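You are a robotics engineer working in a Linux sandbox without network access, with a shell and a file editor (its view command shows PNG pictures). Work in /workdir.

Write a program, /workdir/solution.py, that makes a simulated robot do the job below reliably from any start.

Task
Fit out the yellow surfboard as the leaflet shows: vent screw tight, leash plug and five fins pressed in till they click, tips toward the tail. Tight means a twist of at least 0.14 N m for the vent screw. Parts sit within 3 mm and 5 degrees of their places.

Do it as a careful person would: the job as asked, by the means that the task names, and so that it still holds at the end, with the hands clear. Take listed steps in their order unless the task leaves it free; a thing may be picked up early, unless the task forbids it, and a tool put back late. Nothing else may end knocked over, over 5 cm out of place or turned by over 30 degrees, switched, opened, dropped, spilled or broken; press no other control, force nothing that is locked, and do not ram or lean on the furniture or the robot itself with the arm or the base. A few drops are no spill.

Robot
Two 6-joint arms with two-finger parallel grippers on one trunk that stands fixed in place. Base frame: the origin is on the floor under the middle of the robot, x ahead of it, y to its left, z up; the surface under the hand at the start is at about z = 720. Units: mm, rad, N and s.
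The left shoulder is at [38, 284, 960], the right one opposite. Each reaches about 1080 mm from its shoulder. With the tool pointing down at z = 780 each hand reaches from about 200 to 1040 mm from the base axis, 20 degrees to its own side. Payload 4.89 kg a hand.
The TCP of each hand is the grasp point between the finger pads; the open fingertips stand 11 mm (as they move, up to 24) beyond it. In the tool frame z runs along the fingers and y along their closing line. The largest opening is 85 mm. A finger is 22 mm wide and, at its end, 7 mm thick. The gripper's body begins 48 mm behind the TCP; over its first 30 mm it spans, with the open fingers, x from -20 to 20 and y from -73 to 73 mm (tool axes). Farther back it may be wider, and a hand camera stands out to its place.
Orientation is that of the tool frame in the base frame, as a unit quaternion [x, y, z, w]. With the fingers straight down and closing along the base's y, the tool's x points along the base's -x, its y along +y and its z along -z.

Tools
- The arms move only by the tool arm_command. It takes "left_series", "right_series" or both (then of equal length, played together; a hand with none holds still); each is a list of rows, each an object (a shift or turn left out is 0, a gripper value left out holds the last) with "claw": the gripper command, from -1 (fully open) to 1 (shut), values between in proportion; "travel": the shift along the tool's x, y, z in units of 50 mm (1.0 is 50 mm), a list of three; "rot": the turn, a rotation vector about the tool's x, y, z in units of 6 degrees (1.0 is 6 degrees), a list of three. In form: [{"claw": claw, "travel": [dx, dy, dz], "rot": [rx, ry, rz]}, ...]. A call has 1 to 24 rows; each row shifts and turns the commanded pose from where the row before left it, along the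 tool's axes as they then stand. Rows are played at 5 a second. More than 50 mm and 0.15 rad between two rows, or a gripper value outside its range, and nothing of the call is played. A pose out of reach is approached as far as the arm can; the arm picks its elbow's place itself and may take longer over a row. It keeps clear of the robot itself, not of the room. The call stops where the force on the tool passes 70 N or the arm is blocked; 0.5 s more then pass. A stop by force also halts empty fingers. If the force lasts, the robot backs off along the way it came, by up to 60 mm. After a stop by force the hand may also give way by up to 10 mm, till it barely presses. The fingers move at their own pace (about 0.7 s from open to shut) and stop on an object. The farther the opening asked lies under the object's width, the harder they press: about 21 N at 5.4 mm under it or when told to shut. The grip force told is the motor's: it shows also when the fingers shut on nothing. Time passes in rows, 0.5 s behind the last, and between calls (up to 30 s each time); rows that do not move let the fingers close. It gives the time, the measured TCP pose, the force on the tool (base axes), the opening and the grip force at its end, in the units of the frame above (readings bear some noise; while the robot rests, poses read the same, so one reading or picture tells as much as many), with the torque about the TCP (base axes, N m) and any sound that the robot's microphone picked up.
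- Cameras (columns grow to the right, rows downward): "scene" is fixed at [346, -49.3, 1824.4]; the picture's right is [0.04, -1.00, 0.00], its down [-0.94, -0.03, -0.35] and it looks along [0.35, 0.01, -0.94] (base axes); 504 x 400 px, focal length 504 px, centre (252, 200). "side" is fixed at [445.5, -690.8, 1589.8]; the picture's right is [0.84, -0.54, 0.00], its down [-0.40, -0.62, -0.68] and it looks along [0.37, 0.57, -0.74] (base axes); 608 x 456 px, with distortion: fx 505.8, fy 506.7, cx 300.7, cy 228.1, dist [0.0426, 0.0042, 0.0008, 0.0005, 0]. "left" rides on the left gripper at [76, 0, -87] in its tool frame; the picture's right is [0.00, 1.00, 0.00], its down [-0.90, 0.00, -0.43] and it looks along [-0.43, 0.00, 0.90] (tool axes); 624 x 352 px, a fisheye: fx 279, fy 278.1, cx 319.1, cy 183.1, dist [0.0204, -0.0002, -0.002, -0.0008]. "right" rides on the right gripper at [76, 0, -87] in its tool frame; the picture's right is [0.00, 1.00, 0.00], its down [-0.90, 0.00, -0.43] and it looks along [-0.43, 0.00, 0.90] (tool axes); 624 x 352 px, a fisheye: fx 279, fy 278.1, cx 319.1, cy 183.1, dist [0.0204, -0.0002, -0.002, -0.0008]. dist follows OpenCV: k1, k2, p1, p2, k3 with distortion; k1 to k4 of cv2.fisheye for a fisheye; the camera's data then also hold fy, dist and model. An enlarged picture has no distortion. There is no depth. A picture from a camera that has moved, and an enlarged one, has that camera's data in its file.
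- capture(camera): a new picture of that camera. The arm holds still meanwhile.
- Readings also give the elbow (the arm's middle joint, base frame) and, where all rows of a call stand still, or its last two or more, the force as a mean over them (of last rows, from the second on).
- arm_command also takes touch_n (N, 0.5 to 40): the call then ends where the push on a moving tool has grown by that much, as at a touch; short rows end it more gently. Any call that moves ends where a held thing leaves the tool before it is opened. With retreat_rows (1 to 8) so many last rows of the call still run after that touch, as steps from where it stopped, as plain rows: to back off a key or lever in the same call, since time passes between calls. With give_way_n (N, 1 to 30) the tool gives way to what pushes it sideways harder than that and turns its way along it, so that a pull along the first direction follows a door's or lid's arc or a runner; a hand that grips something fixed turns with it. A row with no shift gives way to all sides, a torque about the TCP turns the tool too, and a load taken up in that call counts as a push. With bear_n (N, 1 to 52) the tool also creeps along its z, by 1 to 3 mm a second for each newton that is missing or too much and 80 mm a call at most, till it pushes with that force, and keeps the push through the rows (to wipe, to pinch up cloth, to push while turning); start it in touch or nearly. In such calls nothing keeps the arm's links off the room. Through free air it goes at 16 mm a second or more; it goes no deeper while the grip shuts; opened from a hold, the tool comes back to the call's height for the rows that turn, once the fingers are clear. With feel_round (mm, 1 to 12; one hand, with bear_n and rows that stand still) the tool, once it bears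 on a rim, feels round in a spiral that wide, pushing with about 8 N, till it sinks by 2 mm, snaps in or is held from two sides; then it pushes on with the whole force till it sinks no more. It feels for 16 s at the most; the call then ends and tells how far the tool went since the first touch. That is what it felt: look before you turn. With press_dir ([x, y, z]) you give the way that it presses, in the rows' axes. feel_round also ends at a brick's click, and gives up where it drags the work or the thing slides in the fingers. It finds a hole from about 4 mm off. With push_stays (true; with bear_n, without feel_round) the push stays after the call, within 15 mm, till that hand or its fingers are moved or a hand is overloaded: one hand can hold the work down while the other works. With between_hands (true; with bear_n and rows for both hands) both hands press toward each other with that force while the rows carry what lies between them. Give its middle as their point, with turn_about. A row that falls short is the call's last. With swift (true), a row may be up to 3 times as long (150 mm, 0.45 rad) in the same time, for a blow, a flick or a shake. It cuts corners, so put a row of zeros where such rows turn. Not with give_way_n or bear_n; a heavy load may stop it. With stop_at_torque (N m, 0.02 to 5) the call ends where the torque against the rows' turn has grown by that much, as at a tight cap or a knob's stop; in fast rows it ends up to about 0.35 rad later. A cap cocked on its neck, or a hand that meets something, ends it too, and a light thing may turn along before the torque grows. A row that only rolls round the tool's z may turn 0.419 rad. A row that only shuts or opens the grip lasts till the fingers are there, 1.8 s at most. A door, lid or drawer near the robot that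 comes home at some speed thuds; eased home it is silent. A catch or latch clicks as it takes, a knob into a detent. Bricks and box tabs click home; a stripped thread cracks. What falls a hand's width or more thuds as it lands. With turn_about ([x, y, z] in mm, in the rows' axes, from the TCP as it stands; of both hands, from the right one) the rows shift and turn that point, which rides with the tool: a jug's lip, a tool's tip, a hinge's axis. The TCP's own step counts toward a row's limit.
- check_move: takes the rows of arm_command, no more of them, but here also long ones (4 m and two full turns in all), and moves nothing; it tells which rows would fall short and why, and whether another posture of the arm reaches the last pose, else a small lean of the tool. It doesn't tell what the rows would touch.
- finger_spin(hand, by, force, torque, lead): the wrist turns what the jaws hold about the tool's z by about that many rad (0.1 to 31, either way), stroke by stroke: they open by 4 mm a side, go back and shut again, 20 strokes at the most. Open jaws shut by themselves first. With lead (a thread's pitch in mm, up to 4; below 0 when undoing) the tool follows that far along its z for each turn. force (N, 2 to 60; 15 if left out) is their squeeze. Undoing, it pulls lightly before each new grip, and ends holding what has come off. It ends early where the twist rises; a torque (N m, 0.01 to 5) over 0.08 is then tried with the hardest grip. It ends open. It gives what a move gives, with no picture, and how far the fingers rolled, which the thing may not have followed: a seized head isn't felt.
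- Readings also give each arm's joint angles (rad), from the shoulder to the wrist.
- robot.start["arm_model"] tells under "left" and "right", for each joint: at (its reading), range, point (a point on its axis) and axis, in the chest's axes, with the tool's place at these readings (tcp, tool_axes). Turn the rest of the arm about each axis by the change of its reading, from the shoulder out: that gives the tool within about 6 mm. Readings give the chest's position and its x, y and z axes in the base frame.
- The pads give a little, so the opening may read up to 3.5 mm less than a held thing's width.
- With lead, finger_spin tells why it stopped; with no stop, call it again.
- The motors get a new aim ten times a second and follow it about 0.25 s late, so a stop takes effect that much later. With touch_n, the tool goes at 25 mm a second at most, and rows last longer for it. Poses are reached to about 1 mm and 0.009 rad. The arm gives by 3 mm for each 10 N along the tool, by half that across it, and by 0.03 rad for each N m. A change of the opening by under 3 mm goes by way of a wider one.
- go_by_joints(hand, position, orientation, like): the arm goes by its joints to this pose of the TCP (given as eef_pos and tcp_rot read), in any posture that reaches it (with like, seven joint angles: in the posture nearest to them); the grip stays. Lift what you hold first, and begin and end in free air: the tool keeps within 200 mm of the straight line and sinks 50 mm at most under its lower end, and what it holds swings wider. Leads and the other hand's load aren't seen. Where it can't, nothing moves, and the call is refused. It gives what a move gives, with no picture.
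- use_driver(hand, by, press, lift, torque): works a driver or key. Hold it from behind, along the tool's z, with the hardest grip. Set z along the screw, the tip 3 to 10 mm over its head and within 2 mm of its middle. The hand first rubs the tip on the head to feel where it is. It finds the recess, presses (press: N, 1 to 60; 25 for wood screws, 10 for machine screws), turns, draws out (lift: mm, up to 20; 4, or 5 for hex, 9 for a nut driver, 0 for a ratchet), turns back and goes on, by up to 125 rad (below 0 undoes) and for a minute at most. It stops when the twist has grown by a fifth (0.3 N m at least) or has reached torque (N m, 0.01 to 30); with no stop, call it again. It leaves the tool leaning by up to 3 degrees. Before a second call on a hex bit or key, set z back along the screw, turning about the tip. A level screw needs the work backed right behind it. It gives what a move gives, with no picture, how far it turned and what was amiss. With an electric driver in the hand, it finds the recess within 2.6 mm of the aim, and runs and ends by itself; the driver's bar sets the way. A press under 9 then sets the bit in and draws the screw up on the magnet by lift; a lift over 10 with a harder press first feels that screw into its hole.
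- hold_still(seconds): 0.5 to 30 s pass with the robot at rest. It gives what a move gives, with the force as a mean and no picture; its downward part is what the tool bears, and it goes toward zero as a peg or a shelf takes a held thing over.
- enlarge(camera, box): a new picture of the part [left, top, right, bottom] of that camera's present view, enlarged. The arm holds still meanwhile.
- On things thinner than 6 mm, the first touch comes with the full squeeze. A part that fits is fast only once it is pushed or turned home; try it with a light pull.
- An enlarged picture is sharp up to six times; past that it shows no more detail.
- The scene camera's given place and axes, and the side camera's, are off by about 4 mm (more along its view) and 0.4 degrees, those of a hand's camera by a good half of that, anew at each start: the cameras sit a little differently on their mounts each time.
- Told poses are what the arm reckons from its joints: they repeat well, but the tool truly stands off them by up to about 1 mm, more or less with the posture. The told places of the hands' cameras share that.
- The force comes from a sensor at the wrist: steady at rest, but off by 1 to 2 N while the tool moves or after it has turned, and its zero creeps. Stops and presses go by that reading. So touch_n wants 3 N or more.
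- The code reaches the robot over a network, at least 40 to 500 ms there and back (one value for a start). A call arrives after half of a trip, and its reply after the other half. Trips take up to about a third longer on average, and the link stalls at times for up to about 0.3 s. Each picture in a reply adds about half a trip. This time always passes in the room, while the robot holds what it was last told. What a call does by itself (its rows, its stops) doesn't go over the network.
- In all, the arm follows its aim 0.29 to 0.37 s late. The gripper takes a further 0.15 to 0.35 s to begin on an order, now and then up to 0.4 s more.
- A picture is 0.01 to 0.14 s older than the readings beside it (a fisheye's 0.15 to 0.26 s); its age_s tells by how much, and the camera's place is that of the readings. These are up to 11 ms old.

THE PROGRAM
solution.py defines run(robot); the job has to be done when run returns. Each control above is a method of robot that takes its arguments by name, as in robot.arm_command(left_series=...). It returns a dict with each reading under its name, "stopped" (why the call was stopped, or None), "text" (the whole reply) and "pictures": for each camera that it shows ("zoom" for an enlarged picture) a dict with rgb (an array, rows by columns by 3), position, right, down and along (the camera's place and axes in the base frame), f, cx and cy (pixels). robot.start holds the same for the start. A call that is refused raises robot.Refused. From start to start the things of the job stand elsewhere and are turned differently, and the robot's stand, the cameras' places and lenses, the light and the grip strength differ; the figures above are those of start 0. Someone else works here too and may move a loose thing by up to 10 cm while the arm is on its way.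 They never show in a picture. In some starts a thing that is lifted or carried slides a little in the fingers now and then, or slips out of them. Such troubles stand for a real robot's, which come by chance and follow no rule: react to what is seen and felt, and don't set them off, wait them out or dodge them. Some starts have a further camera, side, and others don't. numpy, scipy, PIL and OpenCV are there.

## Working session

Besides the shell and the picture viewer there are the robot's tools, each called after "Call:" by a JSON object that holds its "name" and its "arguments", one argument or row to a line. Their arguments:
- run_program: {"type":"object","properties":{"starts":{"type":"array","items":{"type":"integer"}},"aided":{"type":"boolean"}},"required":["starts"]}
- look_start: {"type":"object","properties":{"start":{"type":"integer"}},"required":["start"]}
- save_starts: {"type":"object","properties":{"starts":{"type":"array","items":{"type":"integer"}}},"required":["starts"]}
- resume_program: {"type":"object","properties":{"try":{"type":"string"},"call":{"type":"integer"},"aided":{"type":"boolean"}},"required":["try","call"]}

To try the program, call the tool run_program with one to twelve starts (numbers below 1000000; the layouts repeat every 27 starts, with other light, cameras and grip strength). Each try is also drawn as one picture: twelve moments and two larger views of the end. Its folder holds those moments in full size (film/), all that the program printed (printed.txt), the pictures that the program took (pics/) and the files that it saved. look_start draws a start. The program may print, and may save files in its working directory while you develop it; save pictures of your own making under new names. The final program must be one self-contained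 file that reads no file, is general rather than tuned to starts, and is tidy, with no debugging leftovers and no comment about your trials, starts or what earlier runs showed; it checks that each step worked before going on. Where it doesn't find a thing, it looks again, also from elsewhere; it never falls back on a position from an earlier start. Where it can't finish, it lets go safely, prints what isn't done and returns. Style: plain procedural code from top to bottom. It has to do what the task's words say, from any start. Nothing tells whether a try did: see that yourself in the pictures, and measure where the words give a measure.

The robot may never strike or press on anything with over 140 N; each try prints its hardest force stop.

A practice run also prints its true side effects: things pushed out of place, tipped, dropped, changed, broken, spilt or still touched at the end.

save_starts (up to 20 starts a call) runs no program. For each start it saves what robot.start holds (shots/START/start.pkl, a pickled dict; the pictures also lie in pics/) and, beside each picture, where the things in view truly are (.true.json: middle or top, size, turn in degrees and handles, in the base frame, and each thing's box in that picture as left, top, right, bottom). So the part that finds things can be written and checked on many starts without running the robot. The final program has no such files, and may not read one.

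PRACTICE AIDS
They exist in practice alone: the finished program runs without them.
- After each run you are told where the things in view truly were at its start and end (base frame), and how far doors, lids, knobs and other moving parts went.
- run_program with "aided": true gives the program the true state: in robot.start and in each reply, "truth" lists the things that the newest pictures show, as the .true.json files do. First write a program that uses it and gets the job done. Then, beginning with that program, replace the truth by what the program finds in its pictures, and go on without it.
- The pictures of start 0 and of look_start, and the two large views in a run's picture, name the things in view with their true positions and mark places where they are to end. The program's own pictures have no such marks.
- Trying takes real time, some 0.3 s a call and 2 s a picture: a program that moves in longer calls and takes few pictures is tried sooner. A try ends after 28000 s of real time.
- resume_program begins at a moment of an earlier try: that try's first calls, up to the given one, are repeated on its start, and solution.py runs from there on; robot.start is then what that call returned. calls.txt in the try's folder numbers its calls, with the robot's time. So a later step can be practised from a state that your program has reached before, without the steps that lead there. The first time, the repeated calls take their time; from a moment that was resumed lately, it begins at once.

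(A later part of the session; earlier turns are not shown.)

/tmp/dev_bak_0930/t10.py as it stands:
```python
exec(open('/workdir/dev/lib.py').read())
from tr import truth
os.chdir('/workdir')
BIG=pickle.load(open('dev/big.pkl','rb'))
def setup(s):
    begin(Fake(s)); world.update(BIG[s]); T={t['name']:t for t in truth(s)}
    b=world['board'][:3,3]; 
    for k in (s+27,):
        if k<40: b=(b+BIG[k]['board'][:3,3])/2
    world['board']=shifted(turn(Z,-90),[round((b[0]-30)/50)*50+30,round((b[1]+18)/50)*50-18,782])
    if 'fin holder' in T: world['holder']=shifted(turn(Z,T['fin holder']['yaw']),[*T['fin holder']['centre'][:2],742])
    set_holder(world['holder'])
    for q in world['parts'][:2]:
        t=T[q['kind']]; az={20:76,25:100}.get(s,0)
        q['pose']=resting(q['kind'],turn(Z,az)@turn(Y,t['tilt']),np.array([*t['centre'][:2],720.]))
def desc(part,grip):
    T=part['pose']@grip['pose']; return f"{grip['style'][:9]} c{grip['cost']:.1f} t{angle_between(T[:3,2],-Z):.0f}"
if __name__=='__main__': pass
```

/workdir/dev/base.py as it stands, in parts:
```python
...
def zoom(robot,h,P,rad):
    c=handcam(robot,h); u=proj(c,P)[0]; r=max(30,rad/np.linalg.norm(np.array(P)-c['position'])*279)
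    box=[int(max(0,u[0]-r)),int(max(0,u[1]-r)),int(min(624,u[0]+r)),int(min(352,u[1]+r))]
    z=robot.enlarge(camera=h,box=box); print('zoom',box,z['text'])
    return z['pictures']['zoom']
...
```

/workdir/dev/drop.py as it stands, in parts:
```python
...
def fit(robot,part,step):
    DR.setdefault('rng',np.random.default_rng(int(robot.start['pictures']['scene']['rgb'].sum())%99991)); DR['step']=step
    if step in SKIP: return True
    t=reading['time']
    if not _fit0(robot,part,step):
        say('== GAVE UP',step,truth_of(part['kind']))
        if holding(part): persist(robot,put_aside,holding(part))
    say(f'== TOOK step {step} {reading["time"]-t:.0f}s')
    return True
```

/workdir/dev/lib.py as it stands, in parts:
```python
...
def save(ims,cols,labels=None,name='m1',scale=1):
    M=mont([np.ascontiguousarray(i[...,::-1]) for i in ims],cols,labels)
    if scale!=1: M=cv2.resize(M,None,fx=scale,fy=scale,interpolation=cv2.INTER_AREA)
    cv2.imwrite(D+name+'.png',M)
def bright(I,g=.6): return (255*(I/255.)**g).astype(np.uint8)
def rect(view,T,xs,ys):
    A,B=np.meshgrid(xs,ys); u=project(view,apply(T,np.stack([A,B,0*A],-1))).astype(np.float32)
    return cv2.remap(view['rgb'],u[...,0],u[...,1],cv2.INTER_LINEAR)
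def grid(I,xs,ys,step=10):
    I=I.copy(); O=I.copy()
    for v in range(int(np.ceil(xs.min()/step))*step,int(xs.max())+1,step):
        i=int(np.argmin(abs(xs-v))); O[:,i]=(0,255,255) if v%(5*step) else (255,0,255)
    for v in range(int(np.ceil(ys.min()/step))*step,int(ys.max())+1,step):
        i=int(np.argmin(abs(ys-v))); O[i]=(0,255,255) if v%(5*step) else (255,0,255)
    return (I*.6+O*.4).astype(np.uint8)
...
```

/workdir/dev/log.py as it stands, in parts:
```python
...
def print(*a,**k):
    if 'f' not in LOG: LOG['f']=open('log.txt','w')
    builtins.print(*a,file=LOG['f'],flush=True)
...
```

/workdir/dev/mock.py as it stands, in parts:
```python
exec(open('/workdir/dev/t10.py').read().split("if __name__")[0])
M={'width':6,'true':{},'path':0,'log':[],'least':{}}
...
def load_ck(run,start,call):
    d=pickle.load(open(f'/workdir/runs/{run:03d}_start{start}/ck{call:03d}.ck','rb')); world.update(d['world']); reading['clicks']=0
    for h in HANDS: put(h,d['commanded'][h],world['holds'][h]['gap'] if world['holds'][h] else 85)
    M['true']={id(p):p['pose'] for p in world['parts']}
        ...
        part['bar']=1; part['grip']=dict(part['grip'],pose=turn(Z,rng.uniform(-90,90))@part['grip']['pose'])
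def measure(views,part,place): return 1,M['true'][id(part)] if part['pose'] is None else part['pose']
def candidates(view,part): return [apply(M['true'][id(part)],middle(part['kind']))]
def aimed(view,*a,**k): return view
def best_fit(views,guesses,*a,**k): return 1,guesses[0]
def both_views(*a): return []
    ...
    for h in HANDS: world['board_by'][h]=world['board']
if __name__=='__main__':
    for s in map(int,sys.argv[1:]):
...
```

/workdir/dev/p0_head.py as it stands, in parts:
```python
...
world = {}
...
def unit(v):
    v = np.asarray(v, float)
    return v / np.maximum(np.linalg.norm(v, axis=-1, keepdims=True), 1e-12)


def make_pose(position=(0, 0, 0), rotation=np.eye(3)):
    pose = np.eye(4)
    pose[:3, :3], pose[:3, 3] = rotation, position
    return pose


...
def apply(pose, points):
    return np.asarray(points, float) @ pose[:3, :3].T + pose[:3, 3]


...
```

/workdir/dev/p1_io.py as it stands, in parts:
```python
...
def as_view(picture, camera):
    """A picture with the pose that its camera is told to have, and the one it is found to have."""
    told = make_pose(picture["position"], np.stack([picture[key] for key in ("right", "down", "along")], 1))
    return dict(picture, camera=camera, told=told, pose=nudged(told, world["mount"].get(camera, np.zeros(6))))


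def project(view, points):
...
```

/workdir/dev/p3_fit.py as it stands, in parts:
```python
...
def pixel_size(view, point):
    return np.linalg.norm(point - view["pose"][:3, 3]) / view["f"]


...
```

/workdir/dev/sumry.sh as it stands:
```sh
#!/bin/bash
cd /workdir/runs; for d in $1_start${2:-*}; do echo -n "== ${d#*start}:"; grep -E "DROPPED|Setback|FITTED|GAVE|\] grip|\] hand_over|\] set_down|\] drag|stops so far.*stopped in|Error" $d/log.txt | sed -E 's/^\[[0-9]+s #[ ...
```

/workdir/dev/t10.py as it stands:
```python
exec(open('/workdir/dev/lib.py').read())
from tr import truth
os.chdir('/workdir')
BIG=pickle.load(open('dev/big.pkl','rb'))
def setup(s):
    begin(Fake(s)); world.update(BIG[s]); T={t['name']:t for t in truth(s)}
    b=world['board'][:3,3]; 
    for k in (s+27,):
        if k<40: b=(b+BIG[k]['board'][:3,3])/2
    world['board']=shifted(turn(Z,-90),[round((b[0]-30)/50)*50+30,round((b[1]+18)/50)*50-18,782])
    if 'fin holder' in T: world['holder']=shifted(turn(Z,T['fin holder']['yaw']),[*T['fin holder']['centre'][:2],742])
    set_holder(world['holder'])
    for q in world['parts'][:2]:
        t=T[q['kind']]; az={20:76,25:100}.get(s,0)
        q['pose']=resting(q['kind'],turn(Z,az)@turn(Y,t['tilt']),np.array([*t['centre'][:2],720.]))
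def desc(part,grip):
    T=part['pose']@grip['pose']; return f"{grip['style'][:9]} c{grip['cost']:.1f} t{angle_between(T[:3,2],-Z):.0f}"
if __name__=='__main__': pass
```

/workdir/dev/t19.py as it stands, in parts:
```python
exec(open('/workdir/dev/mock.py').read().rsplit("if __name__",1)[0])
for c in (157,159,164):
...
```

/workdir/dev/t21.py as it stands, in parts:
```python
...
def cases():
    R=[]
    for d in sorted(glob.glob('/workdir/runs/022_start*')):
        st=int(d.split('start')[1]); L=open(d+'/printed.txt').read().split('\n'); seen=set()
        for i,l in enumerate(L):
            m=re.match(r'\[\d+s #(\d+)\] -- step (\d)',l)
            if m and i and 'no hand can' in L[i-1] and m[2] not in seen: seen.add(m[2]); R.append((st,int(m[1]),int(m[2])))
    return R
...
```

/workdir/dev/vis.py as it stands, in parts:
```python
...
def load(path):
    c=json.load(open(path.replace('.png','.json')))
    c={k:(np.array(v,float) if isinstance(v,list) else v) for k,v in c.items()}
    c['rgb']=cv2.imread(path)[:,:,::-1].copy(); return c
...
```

Call:
{"name": "run_program", "arguments": {
  "starts": [81,83,86,87,88,90,91,93,96,99,101,106],
  "aided": true
}}

```text
start 81: the program ran to its end; ended at 1833 s after 598 calls; force stops 0; side effects: fin front a on the floor; picture: runs/024_start81/film.png
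truly, at the start (base frame, mm): large fin middle [840.0, -179.0, 786.0], turned -92.0 degrees; large fin middle [790.0, -177.0, 786.0], turned -92.0 degrees; medium fin middle [740.0, -175.0, 777.0], turned -92.0 degrees; medium fin middle [690.0, -174.0, 777.0], turned -92.0 degrees; small fin middle [640.0, -171.0, 765.0], turned -92.0 degrees; leash plug middle [637.0, -351.0, 732.0], turned -138.0 degrees; vent screw middle [946.0, -121.0, 732.0], turned 180.0 degrees; fin holder middle [740.0, -196.0, 731.0], turned -92.0 degrees
truly, at the end (base frame, mm): large fin middle [530.0, 305.0, 3.0], turned 149.0 degrees; large fin middle [925.0, 215.0, 826.0], turned -90.0 degrees; medium fin middle [682.0, 91.0, 818.0], turned -90.0 degrees; medium fin middle [736.0, -80.0, 739.0], turned -27.0 degrees; small fin middle [780.0, 62.0, 805.0], turned -90.0 degrees; leash plug middle [780.0, -18.0, 780.0], turned 90.0 degrees; vent screw middle [780.0, 220.0, 783.0], turned 81.0 degrees
RESULT [1, 1, 1, 0, 1, 1, 0] real 3478

start 83: the program ran to its end; ended at 1822 s after 604 calls; force stops 0; side effects: fin centre on the floor; picture: runs/024_start83/film.png
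truly, at the start (base frame, mm): large fin middle [815.0, -163.0, 786.0], turned -97.0 degrees; large fin middle [766.0, -157.0, 786.0], turned -97.0 degrees; medium fin middle [716.0, -150.0, 777.0], turned -97.0 degrees; medium fin middle [667.0, -143.0, 777.0], turned -97.0 degrees; small fin middle [617.0, -136.0, 765.0], turned -97.0 degrees; leash plug middle [617.0, 55.0, 732.0], turned -109.0 degrees; vent screw middle [888.0, -135.0, 732.0], turned -132.0 degrees; fin holder middle [714.0, -170.0, 731.0], turned -97.0 degrees
truly, at the end (base frame, mm): large fin middle [635.0, 265.0, 826.0], turned -90.0 degrees; large fin middle [925.0, 265.0, 826.0], turned -90.0 degrees; medium fin middle [682.0, 141.0, 818.0], turned -90.0 degrees; medium fin middle [878.0, 141.0, 818.0], turned -89.0 degrees; small fin middle [130.0, -653.0, 3.0], turned -176.0 degrees; leash plug middle [780.0, 32.0, 781.0], turned 91.0 degrees; vent screw middle [780.0, 270.0, 783.0], turned -50.0 degrees
RESULT [1, 1, 0, 1, 1, 1, 1] real 3639

start 86: the program ran to its end; ended at 2319 s after 810 calls; force stops 0; side effects: vent screw on the floor; picture: runs/024_start86/film.png
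truly, at the start (base frame, mm): large fin middle [894.0, 1.0, 786.0], turned -92.0 degrees; large fin middle [844.0, 3.0, 786.0], turned -92.0 degrees; medium fin middle [794.0, 5.0, 777.0], turned -92.0 degrees; medium fin middle [744.0, 7.0, 777.0], turned -92.0 degrees; small fin middle [694.0, 9.0, 765.0], turned -92.0 degrees; leash plug middle [636.0, -203.0, 732.0], turned 81.0 degrees; vent screw middle [627.0, 68.0, 732.0], turned 122.0 degrees; fin holder middle [793.0, -16.0, 731.0], turned -92.0 degrees
truly, at the end (base frame, mm): large fin middle [585.0, 365.0, 826.0], turned -90.0 degrees; large fin middle [875.0, 365.0, 826.0], turned -90.0 degrees; medium fin middle [632.0, 241.0, 818.0], turned -90.0 degrees; medium fin middle [828.0, 241.0, 818.0], turned -90.0 degrees; small fin middle [730.0, 212.0, 805.0], turned -90.0 degrees; leash plug middle [730.0, 132.0, 781.0], turned 96.0 degrees; vent screw middle [-501.0, -670.0, 13.0], turned 66.0 degrees; wind scoop middle [651.0, -799.0, 775.0], turned 90.0 degrees; wind scoop middle [726.0, -799.0, 775.0], turned 90.0 degrees
RESULT [0, 1, 1, 1, 1, 1, 1] real 4448

start 87: the program ran to its end; ended at 2936 s after 1020 calls; force stops 0; side effects: vent screw on the floor; picture: runs/024_start87/film.png
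truly, at the start (base frame, mm): large fin middle [931.0, -128.0, 786.0], turned -97.0 degrees; large fin middle [882.0, -122.0, 786.0], turned -97.0 degrees; medium fin middle [832.0, -116.0, 777.0], turned -97.0 degrees; medium fin middle [782.0, -110.0, 777.0], turned -97.0 degrees; small fin middle [733.0, -103.0, 765.0], turned -97.0 degrees; leash plug middle [651.0, -129.0, 732.0], turned 84.0 degrees; vent screw middle [551.0, -241.0, 732.0], turned -28.0 degrees
truly, at the end (base frame, mm): large fin middle [585.0, 315.0, 826.0], turned -90.0 degrees; large fin middle [875.0, 315.0, 826.0], turned -90.0 degrees; medium fin middle [632.0, 191.0, 818.0], turned -91.0 degrees; medium fin middle [828.0, 191.0, 818.0], turned -91.0 degrees; small fin middle [730.0, 162.0, 805.0], turned -90.0 degrees; leash plug middle [778.0, 56.0, 733.0], turned -77.0 degrees; vent screw middle [268.0, 121.0, 13.0], turned -20.0 degrees; wind scoop middle [651.0, -849.0, 775.0], turned 90.0 degrees
RESULT [0, 0, 1, 1, 1, 1, 1] real 5379

start 88: the program ran to its end; ended at 2450 s after 811 calls; force stops 0; side effects: fin front b was dropped, not set down; fin front a was dropped, not set down; picture: runs/024_start88/film.png
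truly, at the start (base frame, mm): large fin middle [928.0, -127.0, 786.0], turned -90.0 degrees; large fin middle [878.0, -126.0, 786.0], turned -90.0 degrees; medium fin middle [828.0, -125.0, 777.0], turned -90.0 degrees; medium fin middle [778.0, -125.0, 777.0], turned -90.0 degrees; small fin middle [728.0, -123.0, 765.0], turned -90.0 degrees; leash plug middle [803.0, -295.0, 732.0], turned -16.0 degrees; vent screw middle [674.0, -168.0, 732.0], turned -153.0 degrees; fin holder middle [828.0, -146.0, 731.0], turned -90.0 degrees
truly, at the end (base frame, mm): large fin middle [685.0, 265.0, 826.0], turned -90.0 degrees; large fin middle [912.0, 12.0, 723.0], turned -54.0 degrees; medium fin middle [732.0, 141.0, 818.0], turned -90.0 degrees; medium fin middle [928.0, 141.0, 818.0], turned -90.0 degrees; small fin middle [830.0, 112.0, 805.0], turned -91.0 degrees; leash plug middle [830.0, 32.0, 780.0], turned 91.0 degrees; vent screw middle [732.0, 29.0, 731.0], turned -66.0 degrees
RESULT [0, 1, 1, 1, 1, 0, 1] real 4457

start 90: the program ran to its end; ended at 1927 s after 586 calls; force stops 0; side effects: none; picture: runs/024_start90/film.png
truly, at the start (base frame, mm): large fin middle [895.0, -135.0, 786.0], turned -69.0 degrees; large fin middle [848.0, -153.0, 786.0], turned -69.0 degrees; medium fin middle [801.0, -171.0, 777.0], turned -69.0 degrees; medium fin middle [755.0, -189.0, 777.0], turned -69.0 degrees; small fin middle [708.0, -206.0, 765.0], turned -69.0 degrees; leash plug middle [1023.0, -187.0, 732.0], turned 176.0 degrees; vent screw middle [617.0, -199.0, 732.0], turned -180.0 degrees; fin holder middle [809.0, -190.0, 731.0], turned -69.0 degrees
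truly, at the end (base frame, mm): large fin middle [685.0, 215.0, 826.0], turned -90.0 degrees; large fin middle [796.0, -98.0, 786.0], turned -59.0 degrees; medium fin middle [732.0, 91.0, 818.0], turned -90.0 degrees; medium fin middle [823.0, -85.0, 745.0], turned -21.0 degrees; small fin middle [830.0, 62.0, 805.0], turned -90.0 degrees; leash plug middle [830.0, -18.0, 781.0], turned 91.0 degrees; vent screw middle [830.0, 220.0, 783.0], turned -127.0 degrees
RESULT [1, 1, 1, 0, 1, 0, 1] real 4196

start 91: the program ran to its end; ended at 1357 s after 385 calls; force stops 0; side effects: fin front a on the floor; fin front a was dropped, not set down; picture: runs/024_start91/film.png
truly, at the start (base frame, mm): large fin middle [858.0, -203.0, 786.0], turned -106.0 degrees; large fin middle [810.0, -189.0, 786.0], turned -106.0 degrees; medium fin middle [763.0, -175.0, 777.0], turned -106.0 degrees; medium fin middle [715.0, -161.0, 777.0], turned -106.0 degrees; small fin middle [667.0, -146.0, 765.0], turned -106.0 degrees; leash plug middle [884.0, 15.0, 732.0], turned -27.0 degrees; vent screw middle [620.0, -318.0, 732.0], turned 158.0 degrees; fin holder middle [757.0, -195.0, 731.0], turned -106.0 degrees
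truly, at the end (base frame, mm): large fin middle [366.0, 327.0, 3.0], turned -73.0 degrees; large fin middle [905.0, 79.0, 723.0], turned -89.0 degrees; medium fin middle [632.0, 141.0, 818.0], turned -90.0 degrees; medium fin middle [828.0, 141.0, 818.0], turned -90.0 degrees; small fin middle [730.0, 112.0, 805.0], turned -90.0 degrees; leash plug middle [730.0, 32.0, 781.0], turned 90.0 degrees; vent screw middle [730.0, 270.0, 783.0], turned 173.0 degrees
RESULT [1, 1, 1, 1, 1, 0, 0] real 2610

start 93: the program ran to its end; ended at 2603 s after 889 calls; force stops 0; side effects: leash plug on the floor; picture: runs/024_start93/film.png
truly, at the start (base frame, mm): large fin middle [834.0, -242.0, 786.0], turned -75.0 degrees; large fin middle [786.0, -255.0, 786.0], turned -75.0 degrees; medium fin middle [738.0, -267.0, 777.0], turned -75.0 degrees; medium fin middle [689.0, -280.0, 777.0], turned -75.0 degrees; small fin middle [641.0, -292.0, 765.0], turned -75.0 degrees; leash plug middle [915.0, -254.0, 732.0], turned 87.0 degrees; vent screw middle [768.0, -121.0, 732.0], turned 70.0 degrees; fin holder middle [743.0, -287.0, 731.0], turned -75.0 degrees
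truly, at the end (base frame, mm): large fin middle [635.0, 165.0, 826.0], turned -90.0 degrees; large fin middle [925.0, 165.0, 826.0], turned -90.0 degrees; medium fin middle [642.0, -110.0, 723.0], turned -126.0 degrees; medium fin middle [878.0, 41.0, 818.0], turned -90.0 degrees; small fin middle [780.0, 12.0, 805.0], turned -91.0 degrees; vent screw middle [780.0, 170.0, 783.0], turned -90.0 degrees
RESULT [1, 0, 1, 1, 0, 1, 1] real 5121

start 96: the program ran to its end; ended at 2180 s after 723 calls; force stops 0; side effects: none; picture: runs/024_start96/film.png
truly, at the start (base frame, mm): large fin middle [858.0, -63.0, 786.0], turned -94.0 degrees; large fin middle [808.0, -59.0, 786.0], turned -94.0 degrees; medium fin middle [758.0, -54.0, 777.0], turned -94.0 degrees; medium fin middle [709.0, -50.0, 777.0], turned -94.0 degrees; small fin middle [659.0, -46.0, 765.0], turned -94.0 degrees; leash plug middle [744.0, -244.0, 732.0], turned 61.0 degrees; vent screw middle [938.0, -170.0, 732.0], turned 158.0 degrees; fin holder middle [757.0, -75.0, 731.0], turned -94.0 degrees
truly, at the end (base frame, mm): large fin middle [585.0, 315.0, 826.0], turned -90.0 degrees; large fin middle [875.0, 315.0, 826.0], turned -90.0 degrees; medium fin middle [632.0, 191.0, 818.0], turned -90.0 degrees; medium fin middle [801.0, 133.0, 832.0], turned -90.0 degrees; small fin middle [730.0, 162.0, 805.0], turned -90.0 degrees; leash plug middle [668.0, 59.0, 733.0], turned -178.0 degrees; vent screw middle [730.0, 320.0, 783.0], turned 56.0 degrees; wind scoop middle [651.0, -849.0, 775.0], turned 90.0 degrees
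RESULT [1, 0, 1, 0, 1, 1, 1] real 4400

start 99: the program ran to its end; ended at 2153 s after 646 calls; force stops 0; side effects: none; picture: runs/024_start99/film.png
truly, at the start (base frame, mm): large fin middle [963.0, -157.0, 786.0], turned -110.0 degrees; large fin middle [916.0, -139.0, 786.0], turned -110.0 degrees; medium fin middle [870.0, -121.0, 777.0], turned -110.0 degrees; medium fin middle [823.0, -104.0, 777.0], turned -110.0 degrees; small fin middle [776.0, -85.0, 765.0], turned -110.0 degrees; leash plug middle [590.0, 32.0, 732.0], turned -9.0 degrees; vent screw middle [609.0, -133.0, 732.0], turned 142.0 degrees
truly, at the end (base frame, mm): large fin middle [951.0, 120.0, 749.0], turned 104.0 degrees; large fin middle [925.0, 265.0, 826.0], turned -90.0 degrees; medium fin middle [682.0, 141.0, 818.0], turned -90.0 degrees; medium fin middle [878.0, 141.0, 818.0], turned -90.0 degrees; small fin middle [780.0, 112.0, 805.0], turned -90.0 degrees; leash plug middle [780.0, 32.0, 781.0], turned -90.0 degrees; vent screw middle [780.0, 270.0, 783.0], turned 89.0 degrees
RESULT [1, 1, 1, 1, 1, 1, 0] real 3889

start 101: the program ran to its end; ended at 1568 s after 536 calls; force stops 0; side effects: fin front a on the floor; fin front b is still touched; fin front a was dropped, not set down; fin front b was dropped, not set down; picture: runs/024_start101/film.png
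truly, at the start (base frame, mm): large fin middle [920.0, -180.0, 786.0], turned -90.0 degrees; large fin middle [870.0, -180.0, 786.0], turned -90.0 degrees; medium fin middle [820.0, -179.0, 777.0], turned -90.0 degrees; medium fin middle [770.0, -179.0, 777.0], turned -90.0 degrees; small fin middle [720.0, -178.0, 765.0], turned -90.0 degrees; leash plug middle [833.0, -82.0, 736.0], turned -14.0 degrees; vent screw middle [655.0, -49.0, 732.0], turned 129.0 degrees; fin holder middle [820.0, -200.0, 731.0], turned -90.0 degrees
truly, at the end (base frame, mm): large fin middle [1062.0, -1122.0, 3.0], turned 79.0 degrees; large fin middle [447.0, 565.0, 1017.0], turned 60.0 degrees; medium fin middle [732.0, 90.0, 819.0], turned -90.0 degrees; medium fin middle [928.0, 91.0, 818.0], turned -90.0 degrees; small fin middle [830.0, 62.0, 805.0], turned -90.0 degrees; leash plug middle [830.0, -18.0, 780.0], turned 90.0 degrees; vent screw middle [830.0, 220.0, 783.0], turned 30.0 degrees
RESULT [1, 1, 1, 1, 1, 0, 0] real 3190

start 106: the program ran to its end; ended at 1707 s after 538 calls; force stops 0; side effects: none; picture: runs/024_start106/film.png
truly, at the start (base frame, mm): large fin middle [866.0, -127.0, 786.0], turned -101.0 degrees; large fin middle [816.0, -118.0, 786.0], turned -101.0 degrees; medium fin middle [767.0, -108.0, 777.0], turned -101.0 degrees; medium fin middle [718.0, -99.0, 777.0], turned -101.0 degrees; small fin middle [669.0, -88.0, 765.0], turned -101.0 degrees; leash plug middle [745.0, 23.0, 733.0], turned 16.0 degrees; vent screw middle [589.0, -82.0, 732.0], turned -25.0 degrees; fin holder middle [764.0, -128.0, 731.0], turned -101.0 degrees
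truly, at the end (base frame, mm): large fin middle [635.0, 315.0, 826.0], turned -90.0 degrees; large fin middle [925.0, 315.0, 826.0], turned -90.0 degrees; medium fin middle [682.0, 191.0, 818.0], turned -90.0 degrees; medium fin middle [878.0, 191.0, 818.0], turned -90.0 degrees; small fin middle [780.0, 162.0, 805.0], turned -90.0 degrees; leash plug middle [780.0, 82.0, 780.0], turned 90.0 degrees; vent screw middle [780.0, 320.0, 783.0], turned 156.0 degrees
RESULT [1, 1, 1, 1, 1, 1, 1] real 3464
```

```bash
cd /workdir/dev; ./sumry.sh 024 | sed 's/!the /!/g; s/fingers missed\./miss/g; s/is not where it was seen\./moved/g; s/is nowhere to be seen\./unseen/g; s/no hand can get at\./nohand/g; s/ edges / e/g; s/== GAVE UP /GAVEUP/g; s/no clear view of\./noview/g' 
```

```text
== 101: L DROP L !sits badly in fingers. SD L LOST L !sits badly in fingers. SD L =0 R lean 60 -1 4 -7 w32 SD DROP R lean 180 1 4 0 w32 HO LOST R =1 L DROP R ew57 HO =2 L DROP L =3 R DROP R ew75 HO =4 L DROP L ew32 HO LOST L ew71 HO !cannot be made out in fingers. HO !cannot be made out in fingers. HO !cannot be made out in fingers. HO !moved SD L ew45 !does not come free. L ew71 HO LOST L ew71 HO !L hand was stopped: stopped in row 5 (left hand): held thing left tool; commanded pose is now measured one. HO LOST L ew58 HO !cannot be made out in fingers. HO !cannot be made out in fingers. HO !cannot be made out in fingers. HO !cannot be made out in fingers. !there is no free spot for the. HO !cannot be made out in fingers. HO !cannot be made out in fingers. HO !cannot be made out in fingers. GAVEUP5 3x !there is no free spot for the. R 4x !no clear way for R hand. !there is no free spot for the. 3x !no clear way for R hand. == GA
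== 106: L DROP L =0 R lean 30 -1 7 0 w32 SD DROP L lean 180 -1 4 0 w32 HO =1 L DROP L ew59 HO !L hand was stopped: stopped in row 4 (left hand): held thing left tool; commanded pose is now measured one. HO LOST R ew59 HO !R hand was stopped: stopped in row 4 (right hand): held thing L tool; commanded pose is now measured one. HO LOST drag L R ew61 HO =2 L DROP R ew53 HO !no clear view of the. L =3 L DROP R =4 L !moved L DROP L =5 R DROP L ew32 HO LOST R ew71 HO !moved HO !moved HO =6
== 81: R lean 15 1 7 0 w27 SD DROP L lean 30 -1 4 0 w27 SD L =0 R DROP L =1 L DROP L ew61 HO =2 L DROP R ew53 !fingers missed the. R ew53 !fingers missed the. R ew53 !fingers missed the. R ew36 !fingers missed the. R ew53 !fingers missed the. R ew36 !fingers missed the. GAVEUP3 L DROP R =4 L DROP R ew71 HO =5 R DROP !unseen !no clear view of the. !unseen !no clear view of the. 2x !unseen GAVEUP6
== 83: R SD DROP R lean 180 -1 4 0 w27 HO =0 L DROP L =1 L DROP 6x !unseen GAVEUP2 L DROP drag L R ew75 HO LOST R ew75 HO =3 L DROP R ew64 !fingers missed the. L ew64 !fingers missed the. L ew53 !fingers missed the. R ew64 HO !cannot be made out in fingers. HO !cannot be made out in fingers. HO !moved 2x HO =4 L DROP R ew32 HO LOST R ew71 HO =5 R !moved R DROP drag R R ew71 HO =6
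== 86: L !fingers missed the. L DROP 2x !unseen !no clear view of the. !unseen !no clear view of the. !unseen GAVEUP0 R DROP L =1 L DROP R ew60 HO =2 L DROP L ew75 HO =3 L DROP L ew75 HO =4 L DROP L ew71 HO !cannot be made out in fingers. HO !cannot be made out in fingers. HO !cannot be made out in fingers. HO !cannot be made out in fingers. SD L ew64 2x HO =5 L DROP L ew71 HO LOST drag L L ew71 HO =6
== 87: L DROP 6x !unseen GAVEUP0 R DROP 6x !unseen GAVEUP1 L DROP R ew71 HO =2 L DROP drag L R ew75 HO =3 R DROP L ew70 HO =4 L DROP L ew71 2x HO =5 R DROP L !no clear view of the. L =6
== 88: L DROP 6x !unseen GAVEUP0 R DROP L =1 L DROP L ew57 HO =2 L DROP drag L L =3 L DROP L ew75 HO =4 L DROP 10x drag R drag L 3x drag R drag L 7x !no clear view of the. GAVEUP5 R DROP L ew71 HO =6
== 90: R lean 180 1 4 0 w27 HO DROP L lean 60 1 4 0 w27 SD L =0 R lean 30 -1 7 0 w32 SD DROP L =1 L DROP R ew60 HO =2 L DROP !no clear view of the. 2x drag R 7x !no clear view of the. GAVEUP3 L DROP R ew75 HO =4 L !moved L !moved !is not in holder. !no clear view of the. L DROP 2x !no clear view of the. drag R !no clear view of the. drag R 7x !no clear view of the. GAVEUP5 !is not in holder. !no clear view of the. drag R R ew71 HO DROP R ew53 HO !moved HO =6
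== 91: R lean 180 1 4 0 w27 HO DROP R lean 180 -1 4 0 w27 HO =0 R lean 15 -1 7 0 w32 SD DROP L =1 L DROP R !sits badly in fingers. 2x HO =2 L DROP L =3 L DROP L ew75 HO =4 L DROP drag R 7x !no clear view of the. GAVEUP5 R DROP drag R 7x !no clear view of the. GAVEUP6
== 93: L DROP R lean 120 -1 4 -7 w27 HO =0 R DROP R lean 180 1 4 0 w32 HO LOST 6x !unseen GAVEUP1 L DROP L ew57 HO =2 L DROP L =3 L DROP L ew59 !fingers missed the. L ew53 !fingers missed the. drag L R ew53 !fingers missed the. R ew59 !moved !no clear view of the. R ew36 HO LOST R ew36 HO LOST drag L 7x !no clear view of the. GAVEUP4 L DROP R HO =5 R DROP L !moved L =6
== 96: R lean 180 1 4 0 w27 HO DROP R lean 45 1 4 0 w27 SD L =0 R DROP 2x !no hand can get at the. !unseen L lean 90 -1 4 7 w32 !moved 2x !unseen GAVEUP1 L DROP L ew61 HO =2 L DROP 6x !no clear view of the. GAVEUP3 L DROP L ew75 HO =4 L DROP drag L L ew64 2x HO =5 L DROP R =6
== 99: !unseen R SD DROP L lean 45 1 4 0 w27 SD L =0 !unseen R DROP L =1 L DROP L ew61 HO =2 L DROP L ew64 HO =3 R DROP L ew75 HO =4 R HO DROP L ew71 2x HO =5 R DROP 6x !no clear view of the. GAVEUP6
```

```bash
cd /workdir/dev; cat > t23.py <<'E'
exec(open('/workdir/dev/mock.py').read().rsplit("if __name__",1)[0].replace("def candidates(","def _c(").replace("def measure(","def _m(").replace("def best_fit(","def _b(").replace("def aimed(","def _a("))
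import re,vis
def gave(run,st,step):
    L=open(f'/workdir/runs/{run:03d}_start{st}/log.txt').read().split('\n')
    cks=[int(m[1]) for m in (re.match(r'\[\d+s #(\d+)\] -- step (\d)',l) for l in L) if m and int(m[2])==step]
    return cks,L
def pics(run,st,a,b):
    return [f for f in sorted(glob.glob(f'/workdir/runs/{run:03d}_start{st}/pics/*.png'),key=lambda f:int(os.path.basename(f).split('_')[0])) if a<=int(os.path.basename(f).split('_')[0])<=b and 'zoom' not in f]
if __name__=='__main__':
    ims=[];Ls=[]
    for st,step,P in ((87,1,[778,56,733]),(88,0,[732,29,731]),(96,1,[668,59,733])):
        cks,L=gave(24,st,step); load_ck(24,st,cks[-2]); F=pics(24,st,cks[-2],cks[-1]); print(st,cks,len(F))
        for f in F[:7]:
            v=as_view(vis.load(f),f.split('_')[-1][:-4]); u=project(v,np.array(P,float)); r=70/pixel_size(v,np.array(P,float))
            A=np.array([[110/r,0,110-u[0]*110/r],[0,110/r,110-u[1]*110/r]]); ims.append(bright(cv2.warpAffine(v['rgb'],A,(220,220),flags=cv2.INTER_CUBIC),.7)); Ls.append(f'{st} {v["camera"]}')
        while len(ims)%7: ims.append(0*ims[0]); Ls.append('')
    save(ims,7,Ls)
E
python3 t23.py; grep -E "candidates|measure" ../runs/024_start88/log.txt | sed -n '3,14p' | cut -c1-200
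```

```text
87 [315, 327, 330, 382, 438, 492, 538, 595] 9
88 [37, 46, 49, 92, 137, 181, 221, 263] 7
96 [103, 114, 117, 124, 176, 231, 276, 326] 6
[77s #31]   fit v003_measure share 0.94 [802.6, -294.6, 733.4] yaw-4 tilt0.1 vs guess [-0.4, -1.1, 0.4] [-0.0, 0.1, -3.7] 0.8s  TRUE [([803.0, -295.0, 732.0], -16.0, 0)]
[86s #33]   candidates scene vent screw [[675.0, -165.0, 732.0], [825.0, -150.0, 754.0]]  TRUE [([674.0, -168.0, 732.0], -153.0, 0)]
[95s #37]   fit v004_measure share 0.92 [674.3, -167.7, 731.3] yaw0 tilt2.3 vs guess [0.8, 0.3, 0.3] [-0.1, -2.3, 0.0] 0.8s  TRUE [([674.0, -168.0, 732.0], -153.0, 0)]
[95s #37]   fit v005_measure share 0.92 [674.0, -167.7, 731.4] yaw6 tilt0.2 vs guess [0.5, 0.3, 0.4] [0.1, -0.1, 6.4] 0.7s  TRUE [([674.0, -168.0, 732.0], -153.0, 0)]
[135s #51]   candidates scene vent screw [[825.0, -150.0, 754.0]]  TRUE [([733.0, 21.0, 731.0], -69.0, 53)]
[144s #55]   fit v007_measure share 0.47 [824.7, -133.7, 754.2] yaw-45 tilt81.1 vs guess [0.4, 0.7, -1.5] [-6.3, -6.3, 0.1] 0.7s  TRUE [([733.0, 21.0, 731.0], -69.0, 53)]
[144s #55]   fit v008_measure share 0.38 [822.1, -132.8, 755.5] yaw147 tilt90.0 vs guess [-2.2, 1.6, -0.2] [0.0, 0.0, 9.2] 0.8s  TRUE [([733.0, 21.0, 731.0], -69.0, 53)]
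[144s #56]   candidates side vent screw [[835.0, -90.0, 754.0], [785.0, -90.0, 754.0], [870.0, -205.0, 754.0], [780.0, -165.0, 754.0]]  TRUE [([733.0, 21.0, 731.0], -69.0, 53)]
[165s #61]   fit v009_measure share 0.40 [838.6, -90.7, 756.2] yaw-14 tilt90.4 vs guess [0.7, 1.6, 0.5] [-0.1, -0.3, 2.1] 0.7s  TRUE [([733.0, 21.0, 731.0], -69.0, 53)]
[165s #61]   fit v010_measure share 0.42 [838.2, -91.3, 756.3] yaw-12 tilt90.0 vs guess [0.3, 1.0, 0.6] [-0.0, -0.0, 4.9] 0.7s  TRUE [([733.0, 21.0, 731.0], -69.0, 53)]
[184s #66]   fit v011_measure share 0.29 [787.4, -109.9, 756.1] yaw-2 tilt90.0 vs guess [0.9, -0.4, 0.4] [-0.0, -0.0, -4.0] 0.7s  TRUE [([733.0, 21.0, 731.0], -69.0, 53)]
[184s #66]   fit v012_measure share 0.30 [787.4, -109.9, 756.0] yaw-168 tilt90.0 vs guess [0.9, -0.4, 0.3] [-0.0, 0.0, -4.0] 0.6s  TRUE [([733.0, 21.0, 731.0], -69.0, 53)]
```

View /workdir/dev/m1.png

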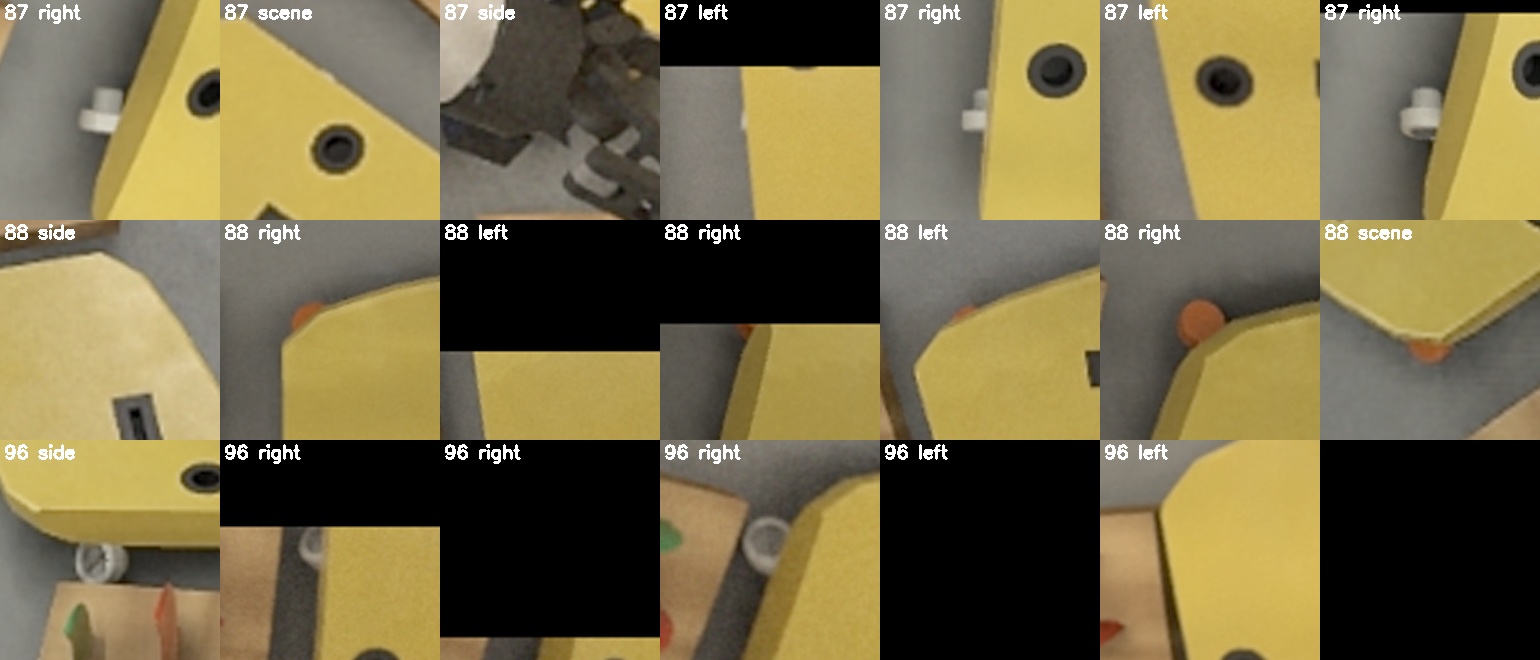

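```bash
cd /workdir/dev; cat > t24.py <<'E'
exec(open('/workdir/dev/t23.py').read().rsplit("if __name__",1)[0])
# find views that see the tail face / far rail / near rail at a low angle
faces={'tail':([31,0],[0,1]),'far1':([-70,148],[-.967,.254]),'far2':([-200,176],[-.985,.17]),'near':([-110,-158],[.975,.22])}
best={k:[] for k in faces}
for st in (96,88,87,91,93,99,106,83):
    cks,L=gave(24,st,0); load_ck(24,st,cks[0]); B=world['board']
    for f in glob.glob(f'/workdir/runs/024_start{st}/pics/*zoom.json'):
        import json; j=json.load(open(f)); j=j.get('camera',j); eye=np.array(j['position']); al=np.array(j['along'])
        for k,(c,d) in faces.items():
            P=apply(B,[*c,-35]); n=B[:3,:3]@np.array([d[1],-d[0],0.]); t=unit(eye-P)
            if -t@al>np.cos(np.arctan(200/j['f'])): best[k].append((t@n,st,f,B))
ims=[];Ls=[]
for k,(c,d) in faces.items():
    for s,st,f,B in sorted(best[k],key=lambda r:-r[0])[:4:2]:
        v=as_view(vis.load(f[:-5]+'.png'),'x'); T=B@make_pose([*c,0],np.array([[d[0],d[1],0],[0,0,1],[d[1],-d[0],0]]).T)
        xs=np.arange(-110,110,.33); ys=np.arange(15,-75,-.33); ims.append(grid(bright(rect(v,T,xs,ys),.6),xs,ys)); Ls.append(f'{k} {st} {s:.2f}')
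save(ims,2,Ls)
E
python3 t24.py
```

```text
(no output)
```

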